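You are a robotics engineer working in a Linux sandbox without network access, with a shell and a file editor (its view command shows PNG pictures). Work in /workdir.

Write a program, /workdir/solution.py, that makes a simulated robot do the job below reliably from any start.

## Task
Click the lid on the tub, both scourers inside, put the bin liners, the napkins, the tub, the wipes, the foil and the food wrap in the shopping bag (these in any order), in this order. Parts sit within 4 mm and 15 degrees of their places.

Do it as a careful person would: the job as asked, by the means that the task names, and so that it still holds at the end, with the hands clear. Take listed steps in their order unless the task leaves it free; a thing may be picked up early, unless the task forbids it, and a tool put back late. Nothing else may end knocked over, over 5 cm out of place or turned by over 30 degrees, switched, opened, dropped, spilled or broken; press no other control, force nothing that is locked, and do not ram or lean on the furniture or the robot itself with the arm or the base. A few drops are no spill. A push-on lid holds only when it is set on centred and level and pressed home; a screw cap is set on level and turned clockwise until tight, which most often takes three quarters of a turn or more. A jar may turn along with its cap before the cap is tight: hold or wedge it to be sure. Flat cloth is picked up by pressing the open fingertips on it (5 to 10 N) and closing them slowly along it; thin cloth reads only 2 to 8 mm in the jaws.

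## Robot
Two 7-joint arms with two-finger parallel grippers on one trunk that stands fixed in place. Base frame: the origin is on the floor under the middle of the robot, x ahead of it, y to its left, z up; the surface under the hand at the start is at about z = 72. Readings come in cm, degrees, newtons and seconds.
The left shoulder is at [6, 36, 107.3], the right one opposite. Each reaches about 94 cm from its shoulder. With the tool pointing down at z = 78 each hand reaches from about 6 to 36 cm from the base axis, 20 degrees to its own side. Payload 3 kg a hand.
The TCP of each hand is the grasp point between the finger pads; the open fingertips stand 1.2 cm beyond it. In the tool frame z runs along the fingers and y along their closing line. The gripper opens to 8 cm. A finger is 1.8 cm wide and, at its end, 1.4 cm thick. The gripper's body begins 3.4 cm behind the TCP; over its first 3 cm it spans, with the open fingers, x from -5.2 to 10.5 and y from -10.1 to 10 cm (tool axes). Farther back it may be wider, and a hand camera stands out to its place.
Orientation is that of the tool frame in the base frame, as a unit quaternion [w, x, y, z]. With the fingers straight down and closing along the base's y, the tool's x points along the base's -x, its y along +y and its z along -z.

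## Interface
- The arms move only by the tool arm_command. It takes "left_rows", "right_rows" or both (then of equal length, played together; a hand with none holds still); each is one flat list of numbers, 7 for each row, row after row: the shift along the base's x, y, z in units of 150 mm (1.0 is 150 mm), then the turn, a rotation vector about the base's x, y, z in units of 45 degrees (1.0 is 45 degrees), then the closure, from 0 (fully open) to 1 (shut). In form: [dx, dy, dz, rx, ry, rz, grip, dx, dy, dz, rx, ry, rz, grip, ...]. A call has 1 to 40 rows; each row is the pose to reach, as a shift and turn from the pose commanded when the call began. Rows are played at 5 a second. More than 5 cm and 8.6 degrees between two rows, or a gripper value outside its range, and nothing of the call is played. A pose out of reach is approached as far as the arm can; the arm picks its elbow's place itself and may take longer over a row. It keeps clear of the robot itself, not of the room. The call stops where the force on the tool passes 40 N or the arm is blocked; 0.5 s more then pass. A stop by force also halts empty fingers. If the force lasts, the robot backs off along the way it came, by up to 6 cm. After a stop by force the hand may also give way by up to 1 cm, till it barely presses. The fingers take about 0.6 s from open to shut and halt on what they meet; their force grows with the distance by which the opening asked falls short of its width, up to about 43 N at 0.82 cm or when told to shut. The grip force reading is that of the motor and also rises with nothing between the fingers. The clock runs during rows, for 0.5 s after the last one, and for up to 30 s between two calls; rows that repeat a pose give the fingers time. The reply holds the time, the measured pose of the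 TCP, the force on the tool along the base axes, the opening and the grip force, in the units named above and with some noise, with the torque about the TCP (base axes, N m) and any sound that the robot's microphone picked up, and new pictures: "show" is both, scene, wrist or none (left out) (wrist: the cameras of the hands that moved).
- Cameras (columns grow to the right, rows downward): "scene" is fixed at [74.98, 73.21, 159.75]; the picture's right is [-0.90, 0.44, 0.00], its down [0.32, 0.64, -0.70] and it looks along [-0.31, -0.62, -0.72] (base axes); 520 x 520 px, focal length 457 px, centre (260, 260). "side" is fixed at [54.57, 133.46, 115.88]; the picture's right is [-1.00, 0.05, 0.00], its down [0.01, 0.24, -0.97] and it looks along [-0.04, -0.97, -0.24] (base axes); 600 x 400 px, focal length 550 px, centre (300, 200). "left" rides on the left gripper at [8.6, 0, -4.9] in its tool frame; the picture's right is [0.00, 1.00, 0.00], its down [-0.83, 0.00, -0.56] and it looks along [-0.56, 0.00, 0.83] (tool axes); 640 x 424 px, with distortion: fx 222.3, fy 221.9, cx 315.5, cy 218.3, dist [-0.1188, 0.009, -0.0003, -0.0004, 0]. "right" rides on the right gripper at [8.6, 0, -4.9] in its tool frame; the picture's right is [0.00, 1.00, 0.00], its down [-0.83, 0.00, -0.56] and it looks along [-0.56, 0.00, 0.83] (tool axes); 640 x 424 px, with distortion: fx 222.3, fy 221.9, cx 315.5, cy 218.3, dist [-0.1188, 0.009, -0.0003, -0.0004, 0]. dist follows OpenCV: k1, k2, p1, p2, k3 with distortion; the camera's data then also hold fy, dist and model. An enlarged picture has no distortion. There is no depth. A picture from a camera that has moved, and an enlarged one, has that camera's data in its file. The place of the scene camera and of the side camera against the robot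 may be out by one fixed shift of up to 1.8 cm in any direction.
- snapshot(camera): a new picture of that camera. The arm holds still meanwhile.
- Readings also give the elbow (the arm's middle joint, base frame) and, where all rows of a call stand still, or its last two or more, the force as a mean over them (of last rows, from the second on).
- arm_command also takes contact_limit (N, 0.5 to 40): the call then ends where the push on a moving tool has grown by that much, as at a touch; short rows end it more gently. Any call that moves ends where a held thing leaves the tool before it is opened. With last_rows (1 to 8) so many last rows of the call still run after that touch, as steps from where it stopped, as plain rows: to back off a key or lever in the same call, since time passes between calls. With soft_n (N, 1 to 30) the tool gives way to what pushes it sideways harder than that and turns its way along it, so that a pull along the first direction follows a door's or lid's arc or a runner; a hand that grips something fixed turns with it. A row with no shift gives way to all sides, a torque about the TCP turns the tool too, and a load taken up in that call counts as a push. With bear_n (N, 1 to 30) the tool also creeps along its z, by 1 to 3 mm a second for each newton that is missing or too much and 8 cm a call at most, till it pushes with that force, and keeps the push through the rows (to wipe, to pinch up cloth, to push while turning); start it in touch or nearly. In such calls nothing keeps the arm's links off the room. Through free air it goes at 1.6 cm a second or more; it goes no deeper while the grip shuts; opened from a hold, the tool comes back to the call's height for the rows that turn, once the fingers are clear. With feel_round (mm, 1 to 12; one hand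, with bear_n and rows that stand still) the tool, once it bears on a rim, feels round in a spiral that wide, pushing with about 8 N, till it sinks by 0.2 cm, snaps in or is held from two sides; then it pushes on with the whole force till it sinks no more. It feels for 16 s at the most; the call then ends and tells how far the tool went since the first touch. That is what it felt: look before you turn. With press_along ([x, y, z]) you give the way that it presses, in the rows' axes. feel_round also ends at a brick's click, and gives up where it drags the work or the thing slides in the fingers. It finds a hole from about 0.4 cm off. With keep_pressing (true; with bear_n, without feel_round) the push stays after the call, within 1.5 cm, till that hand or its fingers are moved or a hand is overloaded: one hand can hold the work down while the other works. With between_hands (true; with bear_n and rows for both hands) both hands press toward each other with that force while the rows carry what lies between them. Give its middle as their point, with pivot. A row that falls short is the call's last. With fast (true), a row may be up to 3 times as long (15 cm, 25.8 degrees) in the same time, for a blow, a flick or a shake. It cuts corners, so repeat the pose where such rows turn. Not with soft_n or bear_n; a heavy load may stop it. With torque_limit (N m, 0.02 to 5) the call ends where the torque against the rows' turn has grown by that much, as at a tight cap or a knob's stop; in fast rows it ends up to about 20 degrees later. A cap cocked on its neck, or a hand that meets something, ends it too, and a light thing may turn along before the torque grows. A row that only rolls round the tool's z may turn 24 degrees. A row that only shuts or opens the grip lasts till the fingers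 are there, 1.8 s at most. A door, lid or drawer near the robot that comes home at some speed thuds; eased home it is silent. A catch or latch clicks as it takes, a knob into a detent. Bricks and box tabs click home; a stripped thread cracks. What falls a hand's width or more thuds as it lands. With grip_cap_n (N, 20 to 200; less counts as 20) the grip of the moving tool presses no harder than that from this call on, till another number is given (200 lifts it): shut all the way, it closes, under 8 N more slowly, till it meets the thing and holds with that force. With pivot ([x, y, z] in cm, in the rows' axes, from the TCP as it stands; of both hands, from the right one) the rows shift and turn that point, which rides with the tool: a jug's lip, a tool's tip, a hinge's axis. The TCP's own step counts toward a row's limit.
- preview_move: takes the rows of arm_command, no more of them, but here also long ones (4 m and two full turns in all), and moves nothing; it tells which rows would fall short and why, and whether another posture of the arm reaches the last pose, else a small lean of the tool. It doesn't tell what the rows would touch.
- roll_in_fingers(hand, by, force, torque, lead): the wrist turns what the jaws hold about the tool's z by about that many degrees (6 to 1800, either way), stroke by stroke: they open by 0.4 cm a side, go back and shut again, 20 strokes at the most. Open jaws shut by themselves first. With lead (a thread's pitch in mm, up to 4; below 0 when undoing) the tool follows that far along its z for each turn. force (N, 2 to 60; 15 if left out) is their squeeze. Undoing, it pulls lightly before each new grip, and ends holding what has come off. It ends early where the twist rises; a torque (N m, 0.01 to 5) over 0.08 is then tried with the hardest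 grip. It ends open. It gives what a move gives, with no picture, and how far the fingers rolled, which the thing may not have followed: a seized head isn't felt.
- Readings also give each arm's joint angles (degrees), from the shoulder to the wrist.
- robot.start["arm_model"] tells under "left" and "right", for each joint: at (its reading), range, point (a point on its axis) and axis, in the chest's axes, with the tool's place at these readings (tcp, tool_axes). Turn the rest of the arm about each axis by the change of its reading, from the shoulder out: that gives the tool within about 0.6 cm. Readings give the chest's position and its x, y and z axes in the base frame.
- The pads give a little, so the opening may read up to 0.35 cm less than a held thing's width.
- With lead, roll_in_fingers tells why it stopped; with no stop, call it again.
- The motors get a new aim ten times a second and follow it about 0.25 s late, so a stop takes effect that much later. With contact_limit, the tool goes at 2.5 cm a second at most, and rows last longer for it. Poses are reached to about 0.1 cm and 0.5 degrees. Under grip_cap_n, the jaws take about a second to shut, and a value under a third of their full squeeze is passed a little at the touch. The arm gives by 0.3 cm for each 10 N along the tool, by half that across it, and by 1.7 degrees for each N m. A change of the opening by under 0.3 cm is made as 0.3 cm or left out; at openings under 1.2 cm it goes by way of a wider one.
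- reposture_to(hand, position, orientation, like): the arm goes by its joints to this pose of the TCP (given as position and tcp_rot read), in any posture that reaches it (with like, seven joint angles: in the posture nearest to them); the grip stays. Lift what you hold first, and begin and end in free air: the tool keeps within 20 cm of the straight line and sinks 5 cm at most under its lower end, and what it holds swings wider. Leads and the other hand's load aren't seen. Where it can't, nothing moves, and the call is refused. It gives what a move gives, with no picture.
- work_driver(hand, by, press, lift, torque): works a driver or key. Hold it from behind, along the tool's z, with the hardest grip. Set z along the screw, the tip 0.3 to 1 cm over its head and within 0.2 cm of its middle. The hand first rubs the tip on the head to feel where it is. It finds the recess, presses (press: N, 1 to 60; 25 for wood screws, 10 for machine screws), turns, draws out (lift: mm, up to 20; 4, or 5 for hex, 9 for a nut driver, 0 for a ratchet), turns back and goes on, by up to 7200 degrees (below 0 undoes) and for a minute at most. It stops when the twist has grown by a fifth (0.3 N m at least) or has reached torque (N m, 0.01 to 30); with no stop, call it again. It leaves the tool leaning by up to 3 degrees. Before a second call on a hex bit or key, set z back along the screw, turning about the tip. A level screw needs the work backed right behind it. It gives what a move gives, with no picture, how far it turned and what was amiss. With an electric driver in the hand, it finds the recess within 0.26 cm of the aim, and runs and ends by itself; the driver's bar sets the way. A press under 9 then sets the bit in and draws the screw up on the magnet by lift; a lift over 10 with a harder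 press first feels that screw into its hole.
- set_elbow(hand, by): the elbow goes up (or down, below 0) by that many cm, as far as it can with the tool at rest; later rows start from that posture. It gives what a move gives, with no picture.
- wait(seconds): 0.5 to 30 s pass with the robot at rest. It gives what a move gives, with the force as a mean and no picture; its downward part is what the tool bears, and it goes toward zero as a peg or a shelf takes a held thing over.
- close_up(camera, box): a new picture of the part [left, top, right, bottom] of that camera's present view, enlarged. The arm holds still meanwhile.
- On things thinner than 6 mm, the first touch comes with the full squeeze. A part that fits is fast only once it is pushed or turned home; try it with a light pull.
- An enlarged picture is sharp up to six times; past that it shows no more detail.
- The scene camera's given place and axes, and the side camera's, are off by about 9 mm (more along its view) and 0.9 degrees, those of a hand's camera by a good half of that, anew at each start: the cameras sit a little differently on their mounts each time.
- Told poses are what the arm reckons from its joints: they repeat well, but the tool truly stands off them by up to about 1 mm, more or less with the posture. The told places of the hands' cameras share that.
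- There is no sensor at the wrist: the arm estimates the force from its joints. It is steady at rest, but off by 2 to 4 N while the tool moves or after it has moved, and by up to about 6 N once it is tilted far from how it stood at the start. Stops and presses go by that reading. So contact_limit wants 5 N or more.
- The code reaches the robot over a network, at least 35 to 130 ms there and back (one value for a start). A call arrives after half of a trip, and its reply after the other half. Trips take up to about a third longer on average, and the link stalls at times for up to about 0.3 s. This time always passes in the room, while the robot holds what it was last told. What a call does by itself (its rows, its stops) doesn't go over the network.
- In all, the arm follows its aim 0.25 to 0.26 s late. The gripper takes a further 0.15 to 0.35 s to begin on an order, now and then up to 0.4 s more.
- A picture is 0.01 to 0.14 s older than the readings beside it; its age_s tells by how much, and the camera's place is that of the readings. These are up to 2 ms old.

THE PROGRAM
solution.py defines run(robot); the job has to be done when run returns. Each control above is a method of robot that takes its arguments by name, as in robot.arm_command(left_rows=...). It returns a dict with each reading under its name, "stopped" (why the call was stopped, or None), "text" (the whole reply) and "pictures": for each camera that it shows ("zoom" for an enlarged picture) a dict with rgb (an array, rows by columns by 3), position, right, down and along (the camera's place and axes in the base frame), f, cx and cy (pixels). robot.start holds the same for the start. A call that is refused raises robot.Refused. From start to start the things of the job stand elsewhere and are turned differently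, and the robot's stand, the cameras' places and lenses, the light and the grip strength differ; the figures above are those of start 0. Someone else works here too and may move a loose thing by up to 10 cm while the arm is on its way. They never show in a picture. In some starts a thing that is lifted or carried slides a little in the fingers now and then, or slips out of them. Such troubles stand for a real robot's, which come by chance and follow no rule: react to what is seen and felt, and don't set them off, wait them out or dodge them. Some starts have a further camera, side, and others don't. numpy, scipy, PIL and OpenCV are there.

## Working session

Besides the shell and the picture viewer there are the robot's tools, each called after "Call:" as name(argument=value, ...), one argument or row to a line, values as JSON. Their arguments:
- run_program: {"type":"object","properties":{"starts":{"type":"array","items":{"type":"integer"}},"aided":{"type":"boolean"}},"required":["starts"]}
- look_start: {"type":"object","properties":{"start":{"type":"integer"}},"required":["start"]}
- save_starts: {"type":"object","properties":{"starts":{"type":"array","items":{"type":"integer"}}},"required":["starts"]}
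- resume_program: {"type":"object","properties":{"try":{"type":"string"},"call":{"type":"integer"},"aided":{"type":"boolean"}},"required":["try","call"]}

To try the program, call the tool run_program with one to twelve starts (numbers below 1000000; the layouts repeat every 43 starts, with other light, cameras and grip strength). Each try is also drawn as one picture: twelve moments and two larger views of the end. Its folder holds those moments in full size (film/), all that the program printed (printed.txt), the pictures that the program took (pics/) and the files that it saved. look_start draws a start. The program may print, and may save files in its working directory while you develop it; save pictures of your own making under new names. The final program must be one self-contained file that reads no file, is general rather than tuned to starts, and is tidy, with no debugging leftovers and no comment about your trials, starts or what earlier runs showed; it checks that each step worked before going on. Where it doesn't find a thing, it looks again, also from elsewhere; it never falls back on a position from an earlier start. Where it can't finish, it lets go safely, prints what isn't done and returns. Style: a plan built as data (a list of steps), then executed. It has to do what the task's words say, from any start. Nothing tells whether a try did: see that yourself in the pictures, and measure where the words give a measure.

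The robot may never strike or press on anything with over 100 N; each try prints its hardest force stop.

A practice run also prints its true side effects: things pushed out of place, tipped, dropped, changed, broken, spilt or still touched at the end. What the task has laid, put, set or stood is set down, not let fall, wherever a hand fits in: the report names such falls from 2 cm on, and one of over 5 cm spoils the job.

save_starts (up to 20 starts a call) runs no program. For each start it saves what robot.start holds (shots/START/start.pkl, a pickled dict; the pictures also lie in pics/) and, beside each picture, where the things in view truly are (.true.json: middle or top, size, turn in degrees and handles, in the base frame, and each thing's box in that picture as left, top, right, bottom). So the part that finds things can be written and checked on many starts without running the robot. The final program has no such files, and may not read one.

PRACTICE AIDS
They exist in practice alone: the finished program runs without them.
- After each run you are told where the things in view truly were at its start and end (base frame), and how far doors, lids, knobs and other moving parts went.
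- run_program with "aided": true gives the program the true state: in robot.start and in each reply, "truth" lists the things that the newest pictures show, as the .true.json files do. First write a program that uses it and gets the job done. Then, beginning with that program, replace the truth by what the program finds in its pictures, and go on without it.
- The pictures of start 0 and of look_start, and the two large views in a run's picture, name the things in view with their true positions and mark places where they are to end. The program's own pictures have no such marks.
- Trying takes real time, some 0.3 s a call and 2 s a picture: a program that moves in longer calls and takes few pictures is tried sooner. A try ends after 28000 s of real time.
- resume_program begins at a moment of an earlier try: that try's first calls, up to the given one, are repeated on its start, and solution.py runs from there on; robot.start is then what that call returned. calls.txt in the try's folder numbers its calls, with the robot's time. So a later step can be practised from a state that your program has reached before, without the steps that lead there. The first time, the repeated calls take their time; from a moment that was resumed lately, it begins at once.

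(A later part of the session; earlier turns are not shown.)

```bash
cd /workdir && ls && wc -l src/* dev/* && cat src/a_geometry.py src/b_world.py
```

```text
__pycache__
dev
pics
runs
shots
solution.py
src
start0
  203 src/a_geometry.py
   93 src/b_world.py
  373 src/c_planner.py
  131 src/d_arms.py
  358 src/f_job.py
   54 dev/aided_eyes.py
   55 dev/base0.py
    8 dev/build.sh
   15 dev/cam.py
   18 dev/e1.py
   14 dev/e2.py
   24 dev/e3.py
   20 dev/e4.py
   35 dev/e5.py
   13 dev/e6.py
   43 dev/e7.py
    5 dev/ed.py
   51 dev/feas.py
   12 dev/m.py
   28 dev/mock.py
    2 dev/mocksum.sh
   11 dev/mont.py
   28 dev/pack.py
   23 dev/pack2.py
   58 dev/trace.py
   18 dev/truths.py
   30 dev/x1.py
   39 dev/x2.py
   17 dev/x3.py
 1779 total
"""Close the scourer tub and pack the shopping bag.

Lengths are in cm, angles in degrees, forces in N, all in the robot's base frame.
"""
import heapq
import re
from dataclasses import dataclass, field, replace
from functools import lru_cache
from itertools import count, islice, product

import cv2
import numpy as np
from scipy import ndimage
from scipy.optimize import least_squares
from scipy.spatial.transform import Rotation

# --------------------------------------------------------------------------- shapes

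TABLE_Z = 72.0
UP = np.array([0.0, 0.0, 1.0])


def vec(*values):
    return np.array(values, float)


def unit(v):
    return v / np.linalg.norm(v)


def about(axis, degrees):
    """Rotation matrix about axis 0, 1 or 2."""
    c, s = np.cos(np.radians(degrees)), np.sin(np.radians(degrees))
    i, j = (axis + 1) % 3, (axis + 2) % 3
    m = np.eye(3)
    m[i, i], m[i, j], m[j, i], m[j, j] = c, -s, s, c
    return m


def heading(yaw):
    return about(2, yaw)[:, 0]


def bearing(v):
    return np.degrees(np.arctan2(v[1], v[0]))


def nearest_turn(angle, to, period=360.0):
    return (angle - to + period / 2) % period - period / 2 + to


@lru_cache(maxsize=None)
def shell(xs, ys, zs, spacing):
    """Points on the surface of the box that spans the three ranges."""
    axes = [np.linspace(a, b, int(np.ceil(abs(b - a) / spacing)) + 1) for a, b in (xs, ys, zs)]
    points = np.array(list(product(*axes)))
    return points[((points == [xs[0], ys[0], zs[0]]) | (points == [xs[1], ys[1], zs[1]])).any(1)]


@dataclass(frozen=True, eq=False)
class Solid:
    """An upright box, or a roll lying along its length; yaw is the heading of the length."""
    centre: np.ndarray
    yaw: float
    size: np.ndarray
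    roll: bool = False

    @property
    def bottom(self):
        return self.centre[2] - self.size[2] / 2

    @property
    def top(self):
        return self.centre[2] + self.size[2] / 2

    def shifted(self, by):
        return replace(self, centre=self.centre + by)

    def outer(self, points):
        return np.asarray(points, float) @ about(2, self.yaw).T + self.centre

    def inner(self, points):
        return (np.asarray(points, float) - self.centre) @ about(2, self.yaw)

    def surface(self, spacing=2.5):
        half = self.size / 2
        points = shell(*zip(-half, half), spacing).copy()
        if self.roll:
            points[:, 1:] *= half[1] / np.maximum(np.hypot(*points[:, 1:].T), half[1])[:, None]
        return self.outer(points)

    def distance(self, points):
        """Signed distance from each point to the surface."""
        q = np.abs(self.inner(points))
        if self.roll:
            q = np.stack([q[..., 0], np.hypot(q[..., 1], q[..., 2])], -1) - self.size[:2] / 2
        else:
            q = q - self.size / 2
        return np.linalg.norm(np.maximum(q, 0), axis=-1) + np.minimum(q.max(-1), 0)

    def height_at(self, points):
        """Height of the upper side under each point; 0 beside the solid."""
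        q = np.abs(self.inner(points))
        half = self.size / 2
        rise = np.sqrt(np.maximum(half[1] ** 2 - q[:, 1] ** 2, 0)) if self.roll else half[2]
        return np.where((q[:, :2] < half[:2]).all(1), self.centre[2] + rise, 0.0)


def gap(points, solids):
    """Least distance from the points to any of the solids, counted up to 5 cm."""
    low, high = points.min(0) - 5.0, points.max(0) + 5.0
    near = [s for s in solids
            if np.linalg.norm(s.centre - s.centre.clip(low, high)) < np.linalg.norm(s.size) / 2]
    return min([5.0] + [solid.distance(points).min() for solid in near])


# --------------------------------------------------------------------------- the hand

FINGERS_DOWN = np.diag([-1.0, 1.0, -1.0])
MAX_OPENING = 8.0
FINGERTIP = 1.2
CAMERA_AT = vec(8.6, 0.0, -4.9)
HAND_BODY = np.vstack([
    shell((-2.0, 2.0), (-10.1, 10.1), (-6.0, -3.4), 2.1),
    shell((-2.8, 2.8), (-10.1, 10.1), (-11.0, -6.5), 2.9),
    shell((-5.2, -3.0), (-1.8, 1.8), (-9.0, -5.0), 2.2),
    shell((7.3, 10.5), (-1.3, 1.3), (-8.0, -4.3), 2.0),
    shell((-2.8, 2.8), (-9.0, 9.0), (-15.0, -12.0), 3.0),
    shell((-4.0, 4.0), (-4.0, 4.0), (-24.0, -15.0), 4.0)])
FINGER = np.array([(x, y, z)
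                   for z, ys in ((1.2, (0, 0.7, 1.45)), (0.4, (0, 1.45)), (-0.45, (0, 1.45)),
                                 (-1.3, (1.0, 2.0)), (-2.1, (1.2, 2.55)), (-3.4, (1.2, 2.55)))
                   for y in ys for x in (-0.9, 0.9)])
SHOULDERS = {'left': vec(6.0, 36.0, 107.3), 'right': vec(6.0, -36.0, 107.3)}
WRIST_MIDDLE = {'left': -45.0, 'right': 45.0}


@dataclass(frozen=True, eq=False)
class Pose:
    """A pose of the TCP. Pitch leans the hand about its closing line and raises the camera."""
    at: np.ndarray
    yaw: float
    pitch: float = 0.0
    roll: float = 0.0

    @property
    def axes(self):
        return about(2, self.yaw) @ about(0, self.roll) @ about(1, self.pitch) @ FINGERS_DOWN

    def shifted(self, by):
        return replace(self, at=self.at + by)

    def raised(self, by):
        """The pose lifted square to its closing line."""
        return self.shifted(by * (about(2, self.yaw) @ about(0, self.roll))[:, 2])

    def level_with(self, z):
        return replace(self, at=vec(self.at[0], self.at[1], z))

    def towards(self, other, t):
        return Pose(*(a + t * (b - a) for a, b in zip(vars(self).values(), vars(other).values())))

    def away_from(self, other):
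        """Distance and turn between two poses."""
        turn = vec(self.yaw - other.yaw, self.pitch - other.pitch, self.roll - other.roll)
        return np.linalg.norm(self.at - other.at), np.linalg.norm(turn)

    def is_near(self, other, distance, turn):
        return all(np.less(self.away_from(other), (distance, turn)))

    def fingers(self, opening):
        finger = FINGER + [0, opening / 2, 0]
        return np.vstack([finger, finger * [1, -1, 1]]) @ self.axes.T + self.at

    def wrist(self, hand):
        """Centre of the wrist, and the way from the shoulder to it across the tool."""
        along = self.axes[:, 2]
        flange = self.at - 21.0 * along
        out = flange - SHOULDERS[hand]
        out = unit(out - along * (out @ along))
        return flange - 8.8 * out, out

    def body(self, hand):
        centre, out = self.wrist(hand)
        along = self.axes[:, 2]
        housing = centre + np.array(list(product((-5, 0, 5), (-5, 0, 5), (4.5,)))) @ [
            out, np.cross(along, out), along]
        return np.vstack([HAND_BODY @ self.axes.T + self.at, housing])

    def twist(self, hand):
        """How far the last joint is turned from the middle of its range."""
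        out, axes = self.wrist(hand)[1], self.axes
        return nearest_turn(np.degrees(np.arctan2(-out @ axes[:, 1], -out @ axes[:, 0])) - WRIST_MIDDLE[hand], 0)

    def wound(self, hand):
        """The same pose, with its yaw counted the way the last joint can turn."""
        yaw = bearing(self.at - SHOULDERS[hand]) + WRIST_MIDDLE[hand] + self.twist(hand)
        return replace(self, yaw=nearest_turn(self.yaw, yaw))

    def strain(self, hand):
        """0 for an easy pose, over 1 for one that the arm cannot take."""
        stretch = np.linalg.norm(self.wrist(hand)[0] - SHOULDERS[hand])
        return max(0.0, (stretch - 62.0) / 9.3, (26.0 - stretch) / 6.5, (abs(self.twist(hand)) - 120.0) / 34.0)


# --------------------------------------------------------------------------- the things

@dataclass(frozen=True)
class Kind:
    size: tuple
    depth: float            # how far under its top the TCP takes it
    roll: bool = False
    squeeze: float = None   # how far the jaws press into a soft thing

    def at(self, x, y, yaw, bottom=TABLE_Z):
        return Solid(vec(x, y, bottom + self.size[2] / 2), yaw, vec(*self.size), self.roll)


KINDS = {
    'tub': Kind((10.8, 5.8, 2.1), 0.5),
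    'lid': Kind((10.8, 5.8, 2.9), 0.7),
    'closed tub': Kind((10.8, 5.8, 4.4), 0.9),      # a grip across the seam pops the lid
    'first scourer': Kind((4.2, 4.2, 3.4), 0.8),
    'second scourer': Kind((4.2, 4.2, 3.4), 0.8),
    'bin liners': Kind((8.5, 5.2, 5.2), 2.0, roll=True),
    'napkins': Kind((11.0, 5.6, 4.2), 1.4, squeeze=1.2),
    'wipes': Kind((12.7, 5.9, 3.3), 1.3),
    'foil': Kind((21.5, 4.2, 4.2), 0.9),
    'food wrap': Kind((21.0, 4.2, 4.2), 1.5, roll=True),
}
SCOURERS = ('first scourer', 'second scourer')
POCKET_OFFSET = 2.38        # of each pocket from the middle of the tub
LID_SEAT = 1.5              # height of the step that the lid clicks down to
BAG = Kind((22.0, 32.0, 18.0), 0.0)
BAG_FLOOR = 0.3
HANDLE_SIZE = vec(13.6, 14.4, 6.0)
TRAVEL_Z = 98.0


class Setback(Exception):
    """Something went wrong that another try may put right."""


@dataclass
class World:
    """What the robot believes about the table."""
    table: Solid = None
    bag: Solid = None
    loose: dict = field(default_factory=dict)       # things on the table
    packed: dict = field(default_factory=dict)      # things in the bag, in the bag's frame
    seated: dict = field(default_factory=dict)      # scourers in the tub: -1 or 1, the end

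    def from_bag(self, solid):
        return replace(solid, centre=self.bag.outer(solid.centre), yaw=solid.yaw + self.bag.yaw)

    def pack(self, name, solid):
        self.packed[name] = replace(solid, centre=self.bag.inner(solid.centre),
                                    yaw=solid.yaw - self.bag.yaw)

    def contents(self):
        return [self.from_bag(solid) for solid in self.packed.values()]

    def handles(self):
        """The room that the handles take when both hang outwards."""
        reach = (BAG.size[0] + HANDLE_SIZE[0]) / 2
        return [self.from_bag(Solid(vec(side * reach, 0, 7.5), 0.0, HANDLE_SIZE)) for side in (-1, 1)]

    def furniture(self):
        """The sill along the table's far edge and the window behind it, with a margin."""
        edge = self.table.size[0] / 2
        return [Solid(self.table.outer([edge + start + 20, 0, 0]), self.table.yaw, vec(40, 400, 2 * height))
                for start, height in ((-0.5, 5.7), (3.5, 150.0))]

    def others(self, *names):
        return [solid for name, solid in self.loose.items() if name not in names]

    def obstacles(self, *names):
        return self.others(*names) + [replace(self.bag, size=self.bag.size + 0.6)] + self.furniture()

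    def on_table(self, solid, margin):
        corners = self.table.inner(solid.surface(50.0))[:, :2]
        return (np.abs(corners) < self.table.size[:2] / 2 - margin).all()

    def room_in_bag(self, points):
        """Least distance from the points under the rim to the bag's walls."""
        inside = self.bag.inner(points[points[:, 2] < self.bag.top + 0.5])
        return (self.bag.size[:2] / 2 - 0.1 - np.abs(inside[:, :2])).min(initial=5.0)

    def rested_in_bag(self, solid):
        """The solid lowered onto what is in the bag, and how far its middle is from tipping."""
        under = solid.outer(solid.size * shell((-0.5, 0.5), (-0.5, 0.5), (0.0, 0.0), 0.06))
        heights = np.max([np.full(len(under), TABLE_Z + BAG_FLOOR)]
                         + [other.height_at(under) for other in self.contents()], axis=0)
        support = cv2.convexHull(under[heights > heights.max() - 0.35, :2].astype(np.float32))
        margin = cv2.pointPolygonTest(support, tuple(solid.centre[:2]), True)
        return solid.shifted(UP * (heights.max() - solid.bottom)), margin
```

```bash
cd /workdir && cat src/c_planner.py
```

```text
# --------------------------------------------------------------------------- planning

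@dataclass(frozen=True)
class Grip:
    """How the hand sits on a level thing: along it, over its middle, and leaning."""
    along: float
    rise: float
    pitch: float

    def offset(self, yaw, roll):
        return about(2, yaw) @ about(0, roll) @ vec(self.along, 0, self.rise)

    def pose(self, solid, yaw, roll=0.0):
        return Pose(solid.centre + self.offset(yaw, roll), yaw, self.pitch, roll)

    def held(self, solid, pose):
        """Where the solid is with the hand at that pose."""
        return replace(solid, centre=pose.at - self.offset(pose.yaw, pose.roll), yaw=pose.yaw)


@dataclass(frozen=True, eq=False)
class Goal:
    """A place for a thing; `beside` names the things that it is meant to touch there."""
    solid: Solid
    cost: float = 0.0
    in_bag: bool = False
    beside: tuple = ()


@dataclass(frozen=True, eq=False)
class Way:
    """Four poses that lead from the travel height down to a thing or its place."""
    cost: float
    hand: str
    high: Pose
    hover: Pose
    near: Pose
    end: Pose
    opening: float
    grip: Grip = None
    goal: Goal = None

    @property
    def poses(self):
        return [self.high, self.hover, self.near, self.end]


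PITCHES = (0, 15, -15, 28, -28, 40, 50)
ROLLS = (0, 10, -10, 20, -20, 29, -29)
SIDESTEPS = [vec(0, 0, 0)] + [8.0 * heading(angle) for angle in range(0, 360, 45)]


def tightness(clearance):
    return 4.0 * max(0.0, 1.2 - clearance) ** 2 if clearance > 0.05 else np.inf


def effort(hand, poses):
    strain = max(pose.strain(hand) for pose in poses)
    return 2.0 * strain ** 6 if strain < 1.0 else np.inf


def cheapest_first(rough, work_out):
    """Yield work_out(option) by rising cost, given (lower bound of the cost, option) pairs."""
    order = count()
    heap = sorted((cost, next(order), False, option) for cost, option in rough if cost < np.inf)
    while heap:
        cost, _, done, option = heapq.heappop(heap)
        if done:
            yield cost, option
            continue
        extra, result = work_out(option)
        if extra < np.inf:
            heapq.heappush(heap, (cost + extra, next(order), True, result))


def between(start, end, spacing=3.5, angle=15.0):
    distance, turn = start.away_from(end)
    steps = int(np.ceil(max(distance / spacing, turn / angle, 1.0)))
    return [start.towards(end, (i + 1) / steps) for i in range(steps)]


class Planner:
    """Chooses hands, grips and ways that stay clear of everything the world knows of."""

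    def __init__(self, world, arms):
        self.world, self.arms = world, arms

    def detour(self, hand, pose):
        distance, turn = self.arms.pose[hand].away_from(pose.wound(hand))
        return 0.004 * distance + 0.002 * turn

    def swept(self, hand, poses, opening, load=None):
        """Points of the hand, and of the (grip, solid) that it holds, at all the poses."""
        points = [part for pose in poses for part in (pose.body(hand), pose.fingers(opening))]
        if load:
            points += [load[0].held(load[1], pose).surface() for pose in poses]
        return np.vstack(points)

    def brushing(self, points):
        """Cost of coming close to the handles, which give way."""
        depth = 0.0
        for handle in self.world.handles():
            level = handle.inner(points[(points[:, 2] > handle.bottom) & (points[:, 2] < handle.top + 3)])
            depth = (handle.size[:2] / 2 + 1.0 - np.abs(level[:, :2])).min(1).max(initial=depth)
        return 0.5 * depth + 0.1 * depth ** 2

    def way_down(self, hand, end, opening, obstacles, load=None):
        """The best way from the travel height to a pose near the table."""
        def work_out(option):
            step, unwind = option
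            near = end.raised(3.6)
            hover = replace(near, at=near.at + 3.6 * UP + step, yaw=near.yaw - unwind)
            high = hover.level_with(TRAVEL_Z)
            poses = [end, near] + between(near, hover) + between(hover, high)
            cost = effort(hand, poses)
            if cost < np.inf:
                points = self.swept(hand, poses[2:], opening, load)
                cost += tightness(gap(points, obstacles)) + self.brushing(
                    np.vstack([points, end.body(hand), near.body(hand)]))
            return cost, (high, hover, near, end)

        twist = end.twist(hand)
        unwinds = (0.0, 20 * np.sign(twist)) if abs(twist) > 135 else (0.0,)
        rough = [(0.5 * step.any() + 0.04 * abs(unwind), (step, unwind)) for step in SIDESTEPS for unwind in unwinds]
        cost, poses = next(cheapest_first(rough, work_out), (np.inf, [end] * 4))
        return Way(cost, hand, *poses, opening)

    def way_on_table(self, hand, grip, solid, end, ignored):
        """The way to take a solid from the table or to set it down there."""
        obstacles = self.world.obstacles(*ignored)
        skew = 0.0 if solid.size[0] == solid.size[1] else np.radians(nearest_turn(end.yaw - solid.yaw, 0, 180))
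        width = solid.size[1] / np.cos(skew) + 1.8 * np.tan(abs(skew))
        body, fingers = end.body(hand), end.fingers(width)
        over_table = (fingers[:, 2].min() - TABLE_Z - 0.12) / max(0.01, np.sin(np.radians(abs(end.roll))))
        slack = min(1.3, (MAX_OPENING - width) / 2, gap(fingers, obstacles) / 2 + 0.1, over_table)
        clearance = min(gap(body, obstacles), gap(body, [solid]) + 0.4, body[:, 2].min() - TABLE_Z)
        cost = tightness(clearance) + tightness(slack + 0.15)
        if cost == np.inf or slack < 0.25:
            return Way(np.inf, hand, *[end] * 4, width)
        way = self.way_down(hand, end, width + 2 * slack, obstacles, (grip, solid))
        return replace(way, cost=way.cost + cost, grip=grip)

    def way_in_bag(self, hand, grip, solid, end):
        """The way to set a solid down in the bag: in through the middle, then aside."""
        opening = solid.size[1] + 0.7
        contents = self.world.contents()
        body, fingers = end.body(hand), end.fingers(opening)
        outline = np.vstack([body, fingers, solid.surface()])
        clearance = min(self.world.room_in_bag(outline), gap(body, contents + [solid]) + 0.2,
                        gap(fingers, contents) + 0.4, body[:, 2].min() - TABLE_Z - BAG_FLOOR)
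        if clearance < 0.05:
            return Way(np.inf, hand, *[end] * 4, opening)
        inward = (self.world.bag.centre - solid.centre) * [1, 1, 0]
        step = max((inward * part for part in (0.0, 0.15, 0.3)),
                   key=lambda step: self.world.room_in_bag(outline + step))
        clear_of = max([solid.bottom] + [other.top for other in contents])
        near = end.shifted(UP * max(2.0, clear_of + 0.8 - solid.bottom))
        hover = near.shifted(step + UP)
        high = hover.level_with(TRAVEL_Z)
        cost = tightness(clearance) + effort(hand, [high, hover, end])
        return Way(cost, hand, high, hover, near, end, opening, grip)

    def ways_to_put(self, name, hand, grip, goals):
        """Ways to set down the thing as it is held, the best first."""
        def work_out(option):
            goal, flip, roll = option
            end = grip.pose(goal.solid, goal.solid.yaw + flip, roll).wound(hand)
            if end.strain(hand) > 1.0:
                return np.inf, None
            if goal.in_bag:
                way = self.way_in_bag(hand, grip, goal.solid, end)
            else:
                way = self.way_on_table(hand, grip, goal.solid, end, (name,) + goal.beside)
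            return way.cost + self.detour(hand, end), replace(way, goal=goal)

        rough = [(goal.cost + 0.01 * abs(roll), (goal, flip, roll))
                 for goal, flip in product(goals, (0, 180))
                 for roll in (ROLLS if goal.solid.roll and goal.in_bag else (0,))]
        return (replace(way, cost=cost) for cost, way in cheapest_first(rough, work_out))

    def ways_to_take(self, name, solid, goals=None, like=None):
        """Ways to take the thing, each with a way on to one of the goals; `like` keeps to a grip."""
        @lru_cache(maxsize=None)
        def onward(hand, grip):
            return next(self.ways_to_put(name, hand, grip, goals), None)

        def work_out(option):
            hand, grip, yaw, roll, skew = option
            end = replace(grip.pose(solid, yaw, roll), yaw=yaw + skew).wound(hand)
            if end.strain(hand) > 1.0:
                return np.inf, None
            take = self.way_on_table(hand, grip, solid, end, (name,))
            cost = take.cost + self.detour(hand, end)
            if goals is None or cost == np.inf:
                return cost, (take, None)
            put = onward(hand, grip)
            return (cost + put.cost if put else np.inf), (take, put)

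        ball = name in SCOURERS
        yaws = range(0, 360, 30) if ball else (solid.yaw, solid.yaw + 180)
        spare = max(solid.size[0] / 2 - 2.45, 0)
        shifts = [side * s for s in (1.2, 3.0, 5.0) if s <= spare for side in (1, -1)] + [0.0]
        rise = solid.size[2] / 2 - KINDS[name].depth
        rough = []
        for hand, shift, pitch, skew in product(SHOULDERS, shifts, PITCHES, (0,) if ball else (0, 24, -24)):
            grip = Grip(shift, rise + 0.3 * bool(skew), pitch)
            if like and (hand, grip) != (like.hand, like.grip):
                continue
            for yaw, roll in product(yaws, ROLLS if solid.roll else (0,)):
                cost = 0.04 * abs(pitch) + 0.03 * abs(roll) + 0.3 * abs(shift) + 0.15 * abs(skew)
                rough.append((cost + 0.3 * (hand != self.arms.working), (hand, grip, yaw, roll, skew)))
        return cheapest_first(rough, work_out)

    def transfer(self, name, goals, limit=np.inf, like=None):
        """The best way to take the thing to a goal that the arm can really follow, or None."""
        for cost, (take, put) in islice(self.ways_to_take(name, self.world.loose[name], goals, like), 12):
            if cost > (like.cost + 1.5 if like else limit):
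                break
            if self.arms.can_follow(take.hand, take.poses + [take.high] + put.poses):
                return replace(take, cost=cost)
        return self.transfer(name, goals, limit) if like else None

    def placement(self, name, hand, grip, goals):
        ways = islice(self.ways_to_put(name, hand, grip, goals), 8)
        return next((way for way in ways if self.arms.can_follow(hand, way.poses)), None)

    def ways_straight_down(self, name, solid, hands, depth):
        """Upright ways onto the middle of the solid, the best first."""
        grip = Grip(0.0, solid.size[2] / 2 - depth, 0.0)
        ends = [(hand, grip.pose(solid, solid.yaw + flip).wound(hand)) for hand in hands for flip in (0, 180)]
        ways = [self.way_on_table(hand, grip, solid, end, (name,)) for hand, end in ends if end.strain(hand) < 1]
        return sorted((way for way in ways if way.cost < np.inf),
                      key=lambda way: way.cost + self.detour(way.hand, way.end))

    def bag_goals(self, solid, slot, anywhere=False):
        """Steady places in the bag near a slot (x, y, yaw, layer height) of the bag's frame."""
        x, y, yaw, height = slot
        xs, ys, turns = (0, 0.8, -0.8), (0, 0.8, -0.8), (0, 7, -7)
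        places = [(x + dx, y + dy, yaw + turn) for dx, dy, turn in product(xs, ys, turns)]
        if anywhere:
            places = product(np.arange(-4.5, 5, 1.5), np.arange(-9, 9.1, 1.5), range(0, 180, 15))
        goals = []
        for u, v, angle in places:
            there = self.world.from_bag(replace(solid, centre=vec(u, v, 0), yaw=angle))
            clearance = self.world.room_in_bag(there.surface(50.0))
            if clearance < 0.2:
                continue
            there, margin = self.world.rested_in_bag(there)
            over = max(0.0, there.bottom - TABLE_Z - BAG_FLOOR - height)
            off = np.hypot(u - x, v - y) + 0.1 * abs(nearest_turn(angle, yaw, 180) - yaw)
            cost = min(1.2 * off, 3.0) + over + tightness(margin / 1.6)
            if cost < np.inf and there.top < self.world.bag.top - 1:
                goals.append(Goal(there, cost, in_bag=True))
        return sorted(goals, key=lambda goal: goal.cost)[:60]

    def is_handy(self, name, solid, hand):
        """Whether that hand can come straight down on the solid with room to spare."""
        return any(way.cost < 1.5 and way.end.strain(hand) < 0.8
                   for way in self.ways_straight_down(name, solid, [hand], KINDS[name].depth))

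    def free_spots(self, name, solid, hands):
        """Places on the table, near where the solid is, that are handy for one of the hands."""
        def work_out(there):
            free = (self.world.on_table(there, 2.5)
                    and gap(there.surface(), self.world.obstacles(name)) > 2.5
                    and any(self.is_handy(name, there, hand) for hand in hands))
            return (0.0 if free else np.inf), there

        table = self.world.table
        xs, ys = (np.arange(-half + 6, half - 5, 4.0) for half in table.size[:2] / 2)
        rough = []
        for x, y, yaw in product(xs, ys, range(0, 180, 30)):
            there = replace(solid, centre=table.outer([x, y, solid.size[2] / 2]), yaw=yaw)
            rough.append((0.04 * np.linalg.norm((there.centre - solid.centre)[:2]), there))
        return [Goal(there, cost) for cost, there in islice(cheapest_first(rough, work_out), 80)]

    def shove(self, name):
        """A way down behind the thing, or into the tub's pockets, and a push that frees it."""
        solid = self.world.loose[name]
        firm = self.world.others(name) + self.world.furniture()
        yielding = [replace(self.world.bag, size=self.world.bag.size - 3.0)]

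        def work_out(option):
            hand, end, push = option
            body = end.body(hand)
            points = np.vstack([body, end.fingers(opening)])
            if body[:, 2].min() < TABLE_Z + 0.4 or gap(points, firm + yielding) < 0.1:
                return np.inf, None
            way = self.way_down(hand, end, opening, firm + yielding)
            cost = way.cost + 2.0 * max(0.0, 0.5 - gap(points, [self.world.bag]))
            cost += effort(hand, [end.shifted(push)])
            cost += tightness(gap(np.vstack([points + push, points + push + 6 * UP]), firm[-2:] + yielding))
            if cost == np.inf or not self.world.on_table(solid.shifted(push), 1.0):
                return np.inf, None
            return cost + onward(tuple(push)), (way, push)

        @lru_cache(maxsize=None)
        def onward(push):
            there = solid.shifted(push)
            crowding = max(0.0, 0.5 - gap(there.surface(1.5), self.world.others(name)))
            return 2.0 * crowding + next(self.ways_to_take(name, there), (np.inf,))[0]

        opening = 3.4 if name == 'tub' else min(4.8, solid.size[0] - 3.0)
        rough = []
        for hand, side, flip, lean, length in product(SHOULDERS, (90, -90), (0, 180), (0, 15, 25, 35),
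                                                      (4.0, 6.0, 8.5)):
            direction = heading(solid.yaw + side)
            behind = solid.size[1] / 2 + 1.2 - 0.022 * lean - 0.3 * solid.roll
            height = solid.size[2] * 0.85 if solid.roll else max(2.3, solid.size[2] * 0.6)
            if name == 'tub':
                behind, height = -0.022 * lean, 2.0
            at = solid.centre - behind * direction + UP * (height - solid.size[2] / 2)
            end = Pose(at, solid.yaw + side + flip, -lean if flip else lean).wound(hand)
            if end.strain(hand) < 1.0:
                rough.append((0.02 * lean + 0.15 * length, (hand, end, length * direction)))
        for _, (way, push) in islice(cheapest_first(rough, work_out), 8):
            if self.arms.can_follow(way.hand, way.poses + [way.end.shifted(push)]):
                return way, push
        return None

    def handle_arc(self):
        """A hand and the poses that swing the near handle from over the opening to outside."""
        arc = [(15, 100, 0), (15, 87, 0), (10, 93, 0.1), (4, 97.5, 0.3), (-2, 98, 0.5), (-7, 95, 0.75),
               (-10, 91, 1), (-11, 88, 1), (-9, 102, 1)]
        bag = self.world.bag
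        rough = []
        for hand, side, pitch, turned in product(SHOULDERS, (1, -1), (0, 20, -20), (False, True)):
            first = Pose(bag.centre, bag.yaw + 90 * side, pitch, 20 * side).wound(hand)
            last = replace(first, roll=0)
            if turned:
                last = replace(last, yaw=first.yaw - 90 * side, pitch=45)
            poses = [replace(first.towards(last, t),
                             at=bag.outer([x - bag.size[0] / 2, 0, z - bag.centre[2]]))
                     for x, z, t in arc]
            cost = effort(hand, poses) + 0.1 * abs(pitch) + turned + self.detour(hand, poses[0])
            rough.append((cost, (hand, poses)))
        options = cheapest_first(rough, lambda option: (0.0 if self.arms.can_follow(*option) else np.inf,
                                                        option))
        return next(options, (None, None))[1]

    def viewpoint(self, target, height, avoid=(), hands=tuple(SHOULDERS)):
        """A hand and a pose that look down at the target, away from earlier camera places."""
        rough = []
        for hand, back, yaw in product(hands, (0.15, 0.35, 0.6), range(0, 360, 30)):
            camera = vec(target[0], target[1], TABLE_Z + height) - back * height * heading(yaw)
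            pose = Pose(camera - about(2, yaw) @ FINGERS_DOWN @ CAMERA_AT, yaw).wound(hand)
            cost = effort(hand, [pose]) + back + 2 * self.detour(hand, pose)
            cost += 0.3 * (hand != self.arms.working)
            cost += sum(0.15 * max(0.0, 20.0 - np.linalg.norm(camera - other)) for other in avoid)
            rough.append((cost, (hand, pose, camera)))

        def work_out(option):
            hand, pose, camera = option
            cost = 0.0
            if self.world.table:
                cost += tightness(gap(pose.body(hand), self.world.furniture()) - 2.0)
            if self.world.bag and self.world.bag.distance(target) > 0:
                sight = camera + np.linspace(0, 0.9, 30)[:, None] * (target - camera)
                cost += 1.5 * max(0.0, 2.0 - gap(sight, [self.world.bag]))
                cost += 0.4 * max(0.0, 2.0 - gap(sight, self.world.handles()))
            return cost, (hand, pose)

        options = (option for _, option in islice(cheapest_first(rough, work_out), 8))
        return next(((hand, pose) for hand, pose in options if self.arms.can_follow(hand, [pose])), None)

    def is_clear(self, hand, start, end, load):
        """Whether the hand may go straight from one pose to the other."""
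        poses = between(start, end)
        points = self.swept(hand, poses, self.arms.width(hand), load and (load.grip, load.solid))
        return (effort(hand, poses) < np.inf and gap(points, self.world.obstacles()) > 1.0
                and gap(points, self.world.handles()) > 0.5)
```

```bash
cd /workdir && cat src/d_arms.py; cat dev/aided_eyes.py dev/trace.py dev/build.sh dev/ed.py
```

```text
# --------------------------------------------------------------------------- moving

GRIP_FORCE = 20
TOUCH_FORCE = 8
PARKED = {'left': Pose(vec(32, 48, 134), 0.0), 'right': Pose(vec(32, -48, 134), 0.0)}


class Arms:
    """Turns poses into rows and keeps the latest readings."""

    def __init__(self, robot):
        self.robot = robot
        self.closure = dict.fromkeys(SHOULDERS, 0.0)
        self.working = None     # the hand in use
        self.way = None         # the way that it has come down
        self.pose = {}
        self.sounds = []
        self.read(robot.start)

    def read(self, reply):
        self.reply = reply
        for line in reply['text'].splitlines():
            if line.startswith('heard'):
                self.sounds += re.findall('snap|pop', line)
        for hand in SHOULDERS:
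            w, x, y, z = reply[hand + '_tcp_rot']
            turn = Rotation.from_quat([x, y, z, w]) * Rotation.from_matrix(FINGERS_DOWN.T)
            yaw, roll, pitch = turn.as_euler('ZXY', degrees=True)
            self.pose[hand] = Pose(vec(*reply[hand + '_position']), yaw, pitch, roll).wound(hand)

    def width(self, hand):
        return self.reply[hand + '_grip_width']

    def rows(self, hand, poses):
        start = self.pose[hand]
        rows, last = [], np.zeros(3)
        for pose in poses:
            turn = Rotation.from_matrix(pose.axes @ start.axes.T).as_rotvec(degrees=True)
            if np.linalg.norm(turn - last) > 180:
                turn -= 360 * unit(turn)
            rows += [*(pose.at - start.at) / 15, *turn / 45, self.closure[hand]]
            last = turn
        return {hand + '_rows': [float(value) for value in rows]}

    def can_follow(self, hand, poses):
        """Whether that arm can go through the poses; the other is parked if it is in the way."""
        path, last = [], self.pose[hand]
        for pose in poses:
            path += between(last, pose, np.inf, 70.0)
            last = pose
        try:
            verdict = self.robot.preview_move(**self.rows(hand, path))['text']
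        except self.robot.Refused:
            return False
        if 'other arm' in verdict and hand != self.working:
            self.use(hand)
            return self.can_follow(hand, poses)
        return 'fall short' not in verdict

    def play(self, hand, poses, **options):
        """Play one row for each pose; returns why the arm stopped early, or None."""
        while poses:
            reach = [abs(pose.yaw - self.pose[hand].yaw) < 150 for pose in poses[:40]] + [False]
            batch = max(1, reach.index(False))
            self.read(self.robot.arm_command(**self.rows(hand, poses[:batch]), **options))
            if self.reply['stopped']:
                return self.reply['stopped']
            poses = poses[batch:]
        return None

    def move(self, hand, *poses, step=4.5, **options):
        """Go through the poses, easing into each; returns why the arm stopped early, or None."""
        path, last = [], self.pose[hand]
        for pose in poses:
            distance, turn = last.away_from(pose)
            needed = max(distance / step, turn / 7.0)
            if distance < 0.03 and turn < 0.2:
                continue
            for rows in count(1):
                pace = np.minimum(1.0, 0.5 * np.minimum(np.arange(rows) + 1, rows - np.arange(rows)))
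                if pace.sum() >= needed:
                    break
            path += [last.towards(pose, t) for t in pace.cumsum() / pace.sum()]
            last = pose
        return self.play(hand, path, **options)

    def go(self, hand, *poses, step=4.5):
        """Move through free air."""
        stopped = self.move(hand, *poses, step=step)
        if stopped:
            raise Setback(f'the {hand} hand stopped: {stopped}')

    def feel(self, hand, pose, step=0.35, force=TOUCH_FORCE):
        """Move slowly till the pose or a touch; returns how far short of the pose the hand is."""
        self.move(hand, pose, step=step, contact_limit=force)
        return self.pose[hand].away_from(pose)[0]

    def open(self, hand, opening):
        closure = float(np.clip(1 - opening / MAX_OPENING, 0, 1))
        if abs(closure - self.closure[hand]) > 0.02:
            self.closure[hand] = closure
            self.play(hand, [self.pose[hand]] * 2, grip_cap_n=GRIP_FORCE)

    def shut(self, hand):
        self.closure[hand] = 1.0
        self.play(hand, [self.pose[hand]] * 4, grip_cap_n=GRIP_FORCE)
        return self.width(hand)

    def leave(self):
        """Bring the working hand back up to the travel height, the way it came down."""
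        hand = self.working
        if hand and self.pose[hand].at[2] < TRAVEL_Z - 1:
            pose = self.pose[hand]
            ahead = self.way.poses[-2::-1] if self.way else [pose.level_with(TRAVEL_Z)]
            self.go(hand, *[p for p in ahead if p.at[2] > pose.at[2] + 0.2], step=3.5)
        self.way = None

    def use(self, hand):
        """Make way for that hand by parking the other."""
        if hand != self.working:
            self.leave()
            other = 'left' if hand == 'right' else 'right'
            self.go(other, PARKED[other])
            self.working = hand

    def travel(self, hand, pose):
        self.use(hand)
        self.leave()
        self.go(hand, pose)


# ---- development only: eyes that use the truth
TRUE_NAMES = {'tub lid': 'lid'}
def true_solid(t, name):
    yaw = t.get('yaw', 0) + (90 if name in ('wipes', 'food wrap', 'bin liners') else 0)
    k = KINDS[name]
    return Solid(vec(*t['centre']), yaw, vec(*k.size), k.roll)


class Eyes:
    def __init__(s, robot, world, arms):
        s.robot, s.world, s.arms = robot, world, arms

    def take(s, truth, load=None):
        w = s.world
        for t in truth:
            n = TRUE_NAMES.get(t['name'], t['name'])
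            if n == 'shopping bag':
                c = np.array(t['corners'])
                if w.bag is None:
                    w.bag = BAG.at(t['centre'][0] - .7, t['centre'][1], 0.)
                    w.table = Solid(vec(w.bag.centre[0] + 10.8, w.bag.centre[1], 72), 0., vec(55, 120, 0))
                elif abs(t['centre'][1] - w.bag.centre[1]) > .3 or True:
                    pass
                continue
            if n == 'steel scourer':
                free = [k for k in SCOURERS if k not in w.seated and not (load and load.name == k)]
                if not free or t['centre'][2] > 73.9: continue
                d = [np.linalg.norm(w.loose[k].centre - t['centre']) if k in w.loose else 4. for k in free]
                n = free[int(np.argmin(d))]
            if n not in KINDS or (load and load.name == n) or n in w.packed: continue
            if 'closed tub' in w.loose or 'closed tub' in w.packed or (load and load.name == 'closed tub'):
                if n == 'lid': continue
                if n == 'tub':
                    if 'closed tub' in w.loose:
                        w.loose['closed tub'] = KINDS['closed tub'].at(*t['centre'][:2], t['yaw'])
                    continue
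            if 'corners' in t:
                c = np.array(t['corners']); e = max([c[1] - c[0] + c[2] - c[3], c[2] - c[1] + c[3] - c[0]], key=np.linalg.norm)
                t = dict(t, yaw=bearing(e) - (90 if n in ('wipes', 'food wrap', 'bin liners') else 0))
            if n == 'bin liners' and n in w.loose and abs(nearest_turn(t['yaw'] + 90 - w.loose[n].yaw, 0, 180)) > 70: t = dict(t, yaw=t['yaw'] + 90)
            if 'yaw' not in t and n in w.loose: t = dict(t, yaw=w.loose[n].yaw - (90 if n in ('wipes', 'food wrap', 'bin liners') else 0))
            so = true_solid(t, n)
            if n in w.loose: so = replace(so, yaw=nearest_turn(so.yaw, w.loose[n].yaw, 180))
            w.loose[n] = KINDS[n].at(*so.centre[:2], so.yaw)

    def first_look(s):
        s.take(s.robot.start['truth'])

    def observe(s, hand, load=None):
        r = s.robot.snapshot(camera=hand)
        s.take(r['truth'], load)
        return s.arms.pose[hand].at


# ---- development only: log of calls, pictures and beliefs
import pickle as _pickle, time as _time
class _Spy:
    def __init__(s, robot):
        s._r = robot; s.start = robot.start; s.Refused = robot.Refused; s.n = 0; s.shots = []; s.log = open('log.txt', 'w'); s.t = 0; s.job = None
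    def __getattr__(s, name):
        f = getattr(s._r, name)
        def call(**k):
            s.n += 1
            try: r = f(**k)
            except s.Refused as e:
                s.say('REFUSED', name, e); raise
            s.t = r.get('time', s.t)
            if name == 'arm_command':
                h = 'left' if 'left_rows' in k else 'right'
                extra = [x[:160] for x in r['text'].split('\n') if not x.startswith(('left_', 'right_', 'time', 'chest', 'truth', 'stops so', 'left joints', 'right joints')) and 'joints allow' not in x]
                s.say(h[0], len(k[h + '_rows']) // 7, r[h + '_position'], 'F', r[h + '_contact_force'], 'w', r[h + '_grip_width'], 'ff', r[h + '_finger_force'], {a: b for a, b in k.items() if 'rows' not in a and 'cap' not in a} or '', *extra)
            elif name == 'preview_move':
                if 'fall short' in r['text']: s.say('preview', r['text'][:300].replace('\n', ' | '))
            elif name in ('snapshot', 'close_up'):
                j = s.job; h = k['camera']
                s.shots.append(dict(n=s.n, t=s.t, hand=h, truth=r.get('truth'), step=s.step, pose=dict(vars(j.arms.pose[h])), width=j.arms.width(h),
                    load=j.load and (j.load.name, dict(vars(j.load.grip))), seated=dict(j.world.seated), packed={n: dict(vars(j.world.from_bag(x))) for n, x in j.world.packed.items()},
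                    loose={n: dict(vars(x)) for n, x in j.world.loose.items()}, bag=j.world.bag and dict(vars(j.world.bag)), cam={a: b for a, b in list(r['pictures'].values())[0].items() if a != 'rgb'}))
                _pickle.dump(s.shots, open('shots.pkl', 'wb'))
                s.say('shot', len(s.shots) - 1, h)
            return r
        return call
    def say(s, *a):
        print(f'#{s.n} t={s.t}', *a, file=s.log, flush=True)
_run, _carry, _print = run, Job.carry_out, print
def _carry_out(self, step, arguments):
    spy = self.arms.robot; spy.job = self; spy.step = step.__name__ + ' ' + str(arguments[:1]); spy.say('=====', spy.step)
    return _carry(self, step, arguments)
Job.carry_out = _carry_out
def _wrap(cls, name, fmt):
    f = getattr(cls, name)
    def g(self, *a, **k):
        t = _time.process_time(); r = f(self, *a, **k); self.arms.robot.say(name, f'{_time.process_time() - t:.1f}s', fmt(a, r)); return r
    setattr(cls, name, g)
def _p(p): return f'{p.at.round(1)} y{p.yaw:.0f} p{p.pitch:.0f} r{p.roll:.0f}'
def _w(w): return w and f'{w.hand} c{w.cost:.1f} {_p(w.end)} o{w.opening:.1f} {w.grip and round(w.grip.along, 2)} step{(w.hover.at - w.end.at)[:2].round(1)}'
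_wrap(Planner, 'transfer', lambda a, r: f'{a[0]} {_w(r)}')
_wrap(Planner, 'placement', lambda a, r: f'{a[0]} {_w(r)}')
_wrap(Planner, 'shove', lambda a, r: f'{a[0]} {r and _w(r[0])} {r and r[1].round(1)}')
_wrap(Planner, 'free_spots', lambda a, r: f'{a[0]} {a[2]} {len(r)}')
_wrap(Planner, 'handle_arc', lambda a, r: r and f'{r[0]} {_p(r[1][1])} {_p(r[1][-2])}')
_wrap(Planner, 'viewpoint', lambda a, r: r and f'{r[0]} {_p(r[1])}')
def run(robot):
    global print
    spy = _Spy(robot)
    def print(*a, **k):
        _print(*a, **k)
        if not k: spy.say('PRINT', *a)
    _run(spy)
    _print('end', spy.t)
#!/bin/bash
# build.sh aided|trace|final
cd /workdir
case $1 in
 aided) cat src/[a-d]_*.py dev/aided_eyes.py src/f_*.py dev/trace.py > ${2:-solution.py};;
 trace) cat src/[a-f]_*.py dev/trace.py > ${2:-solution.py};;
 final) cat src/[a-f]_*.py > ${2:-solution.py};;
esac
def sub(p,a,b,new):
    s=open(p).read(); i=s.index(a); j=s.index(b,i) if b else len(s); open(p,'w').write(s[:i]+new+s[j:])
def rep(p,a,b):
    s=open(p).read(); assert a in s,(p,a); open(p,'w').write(s.replace(a,b))
G,W,P,A,E,J=['/workdir/src/'+n+'.py' for n in('a_geometry','b_world','c_planner','d_arms','e_eyes','f_job')]
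```

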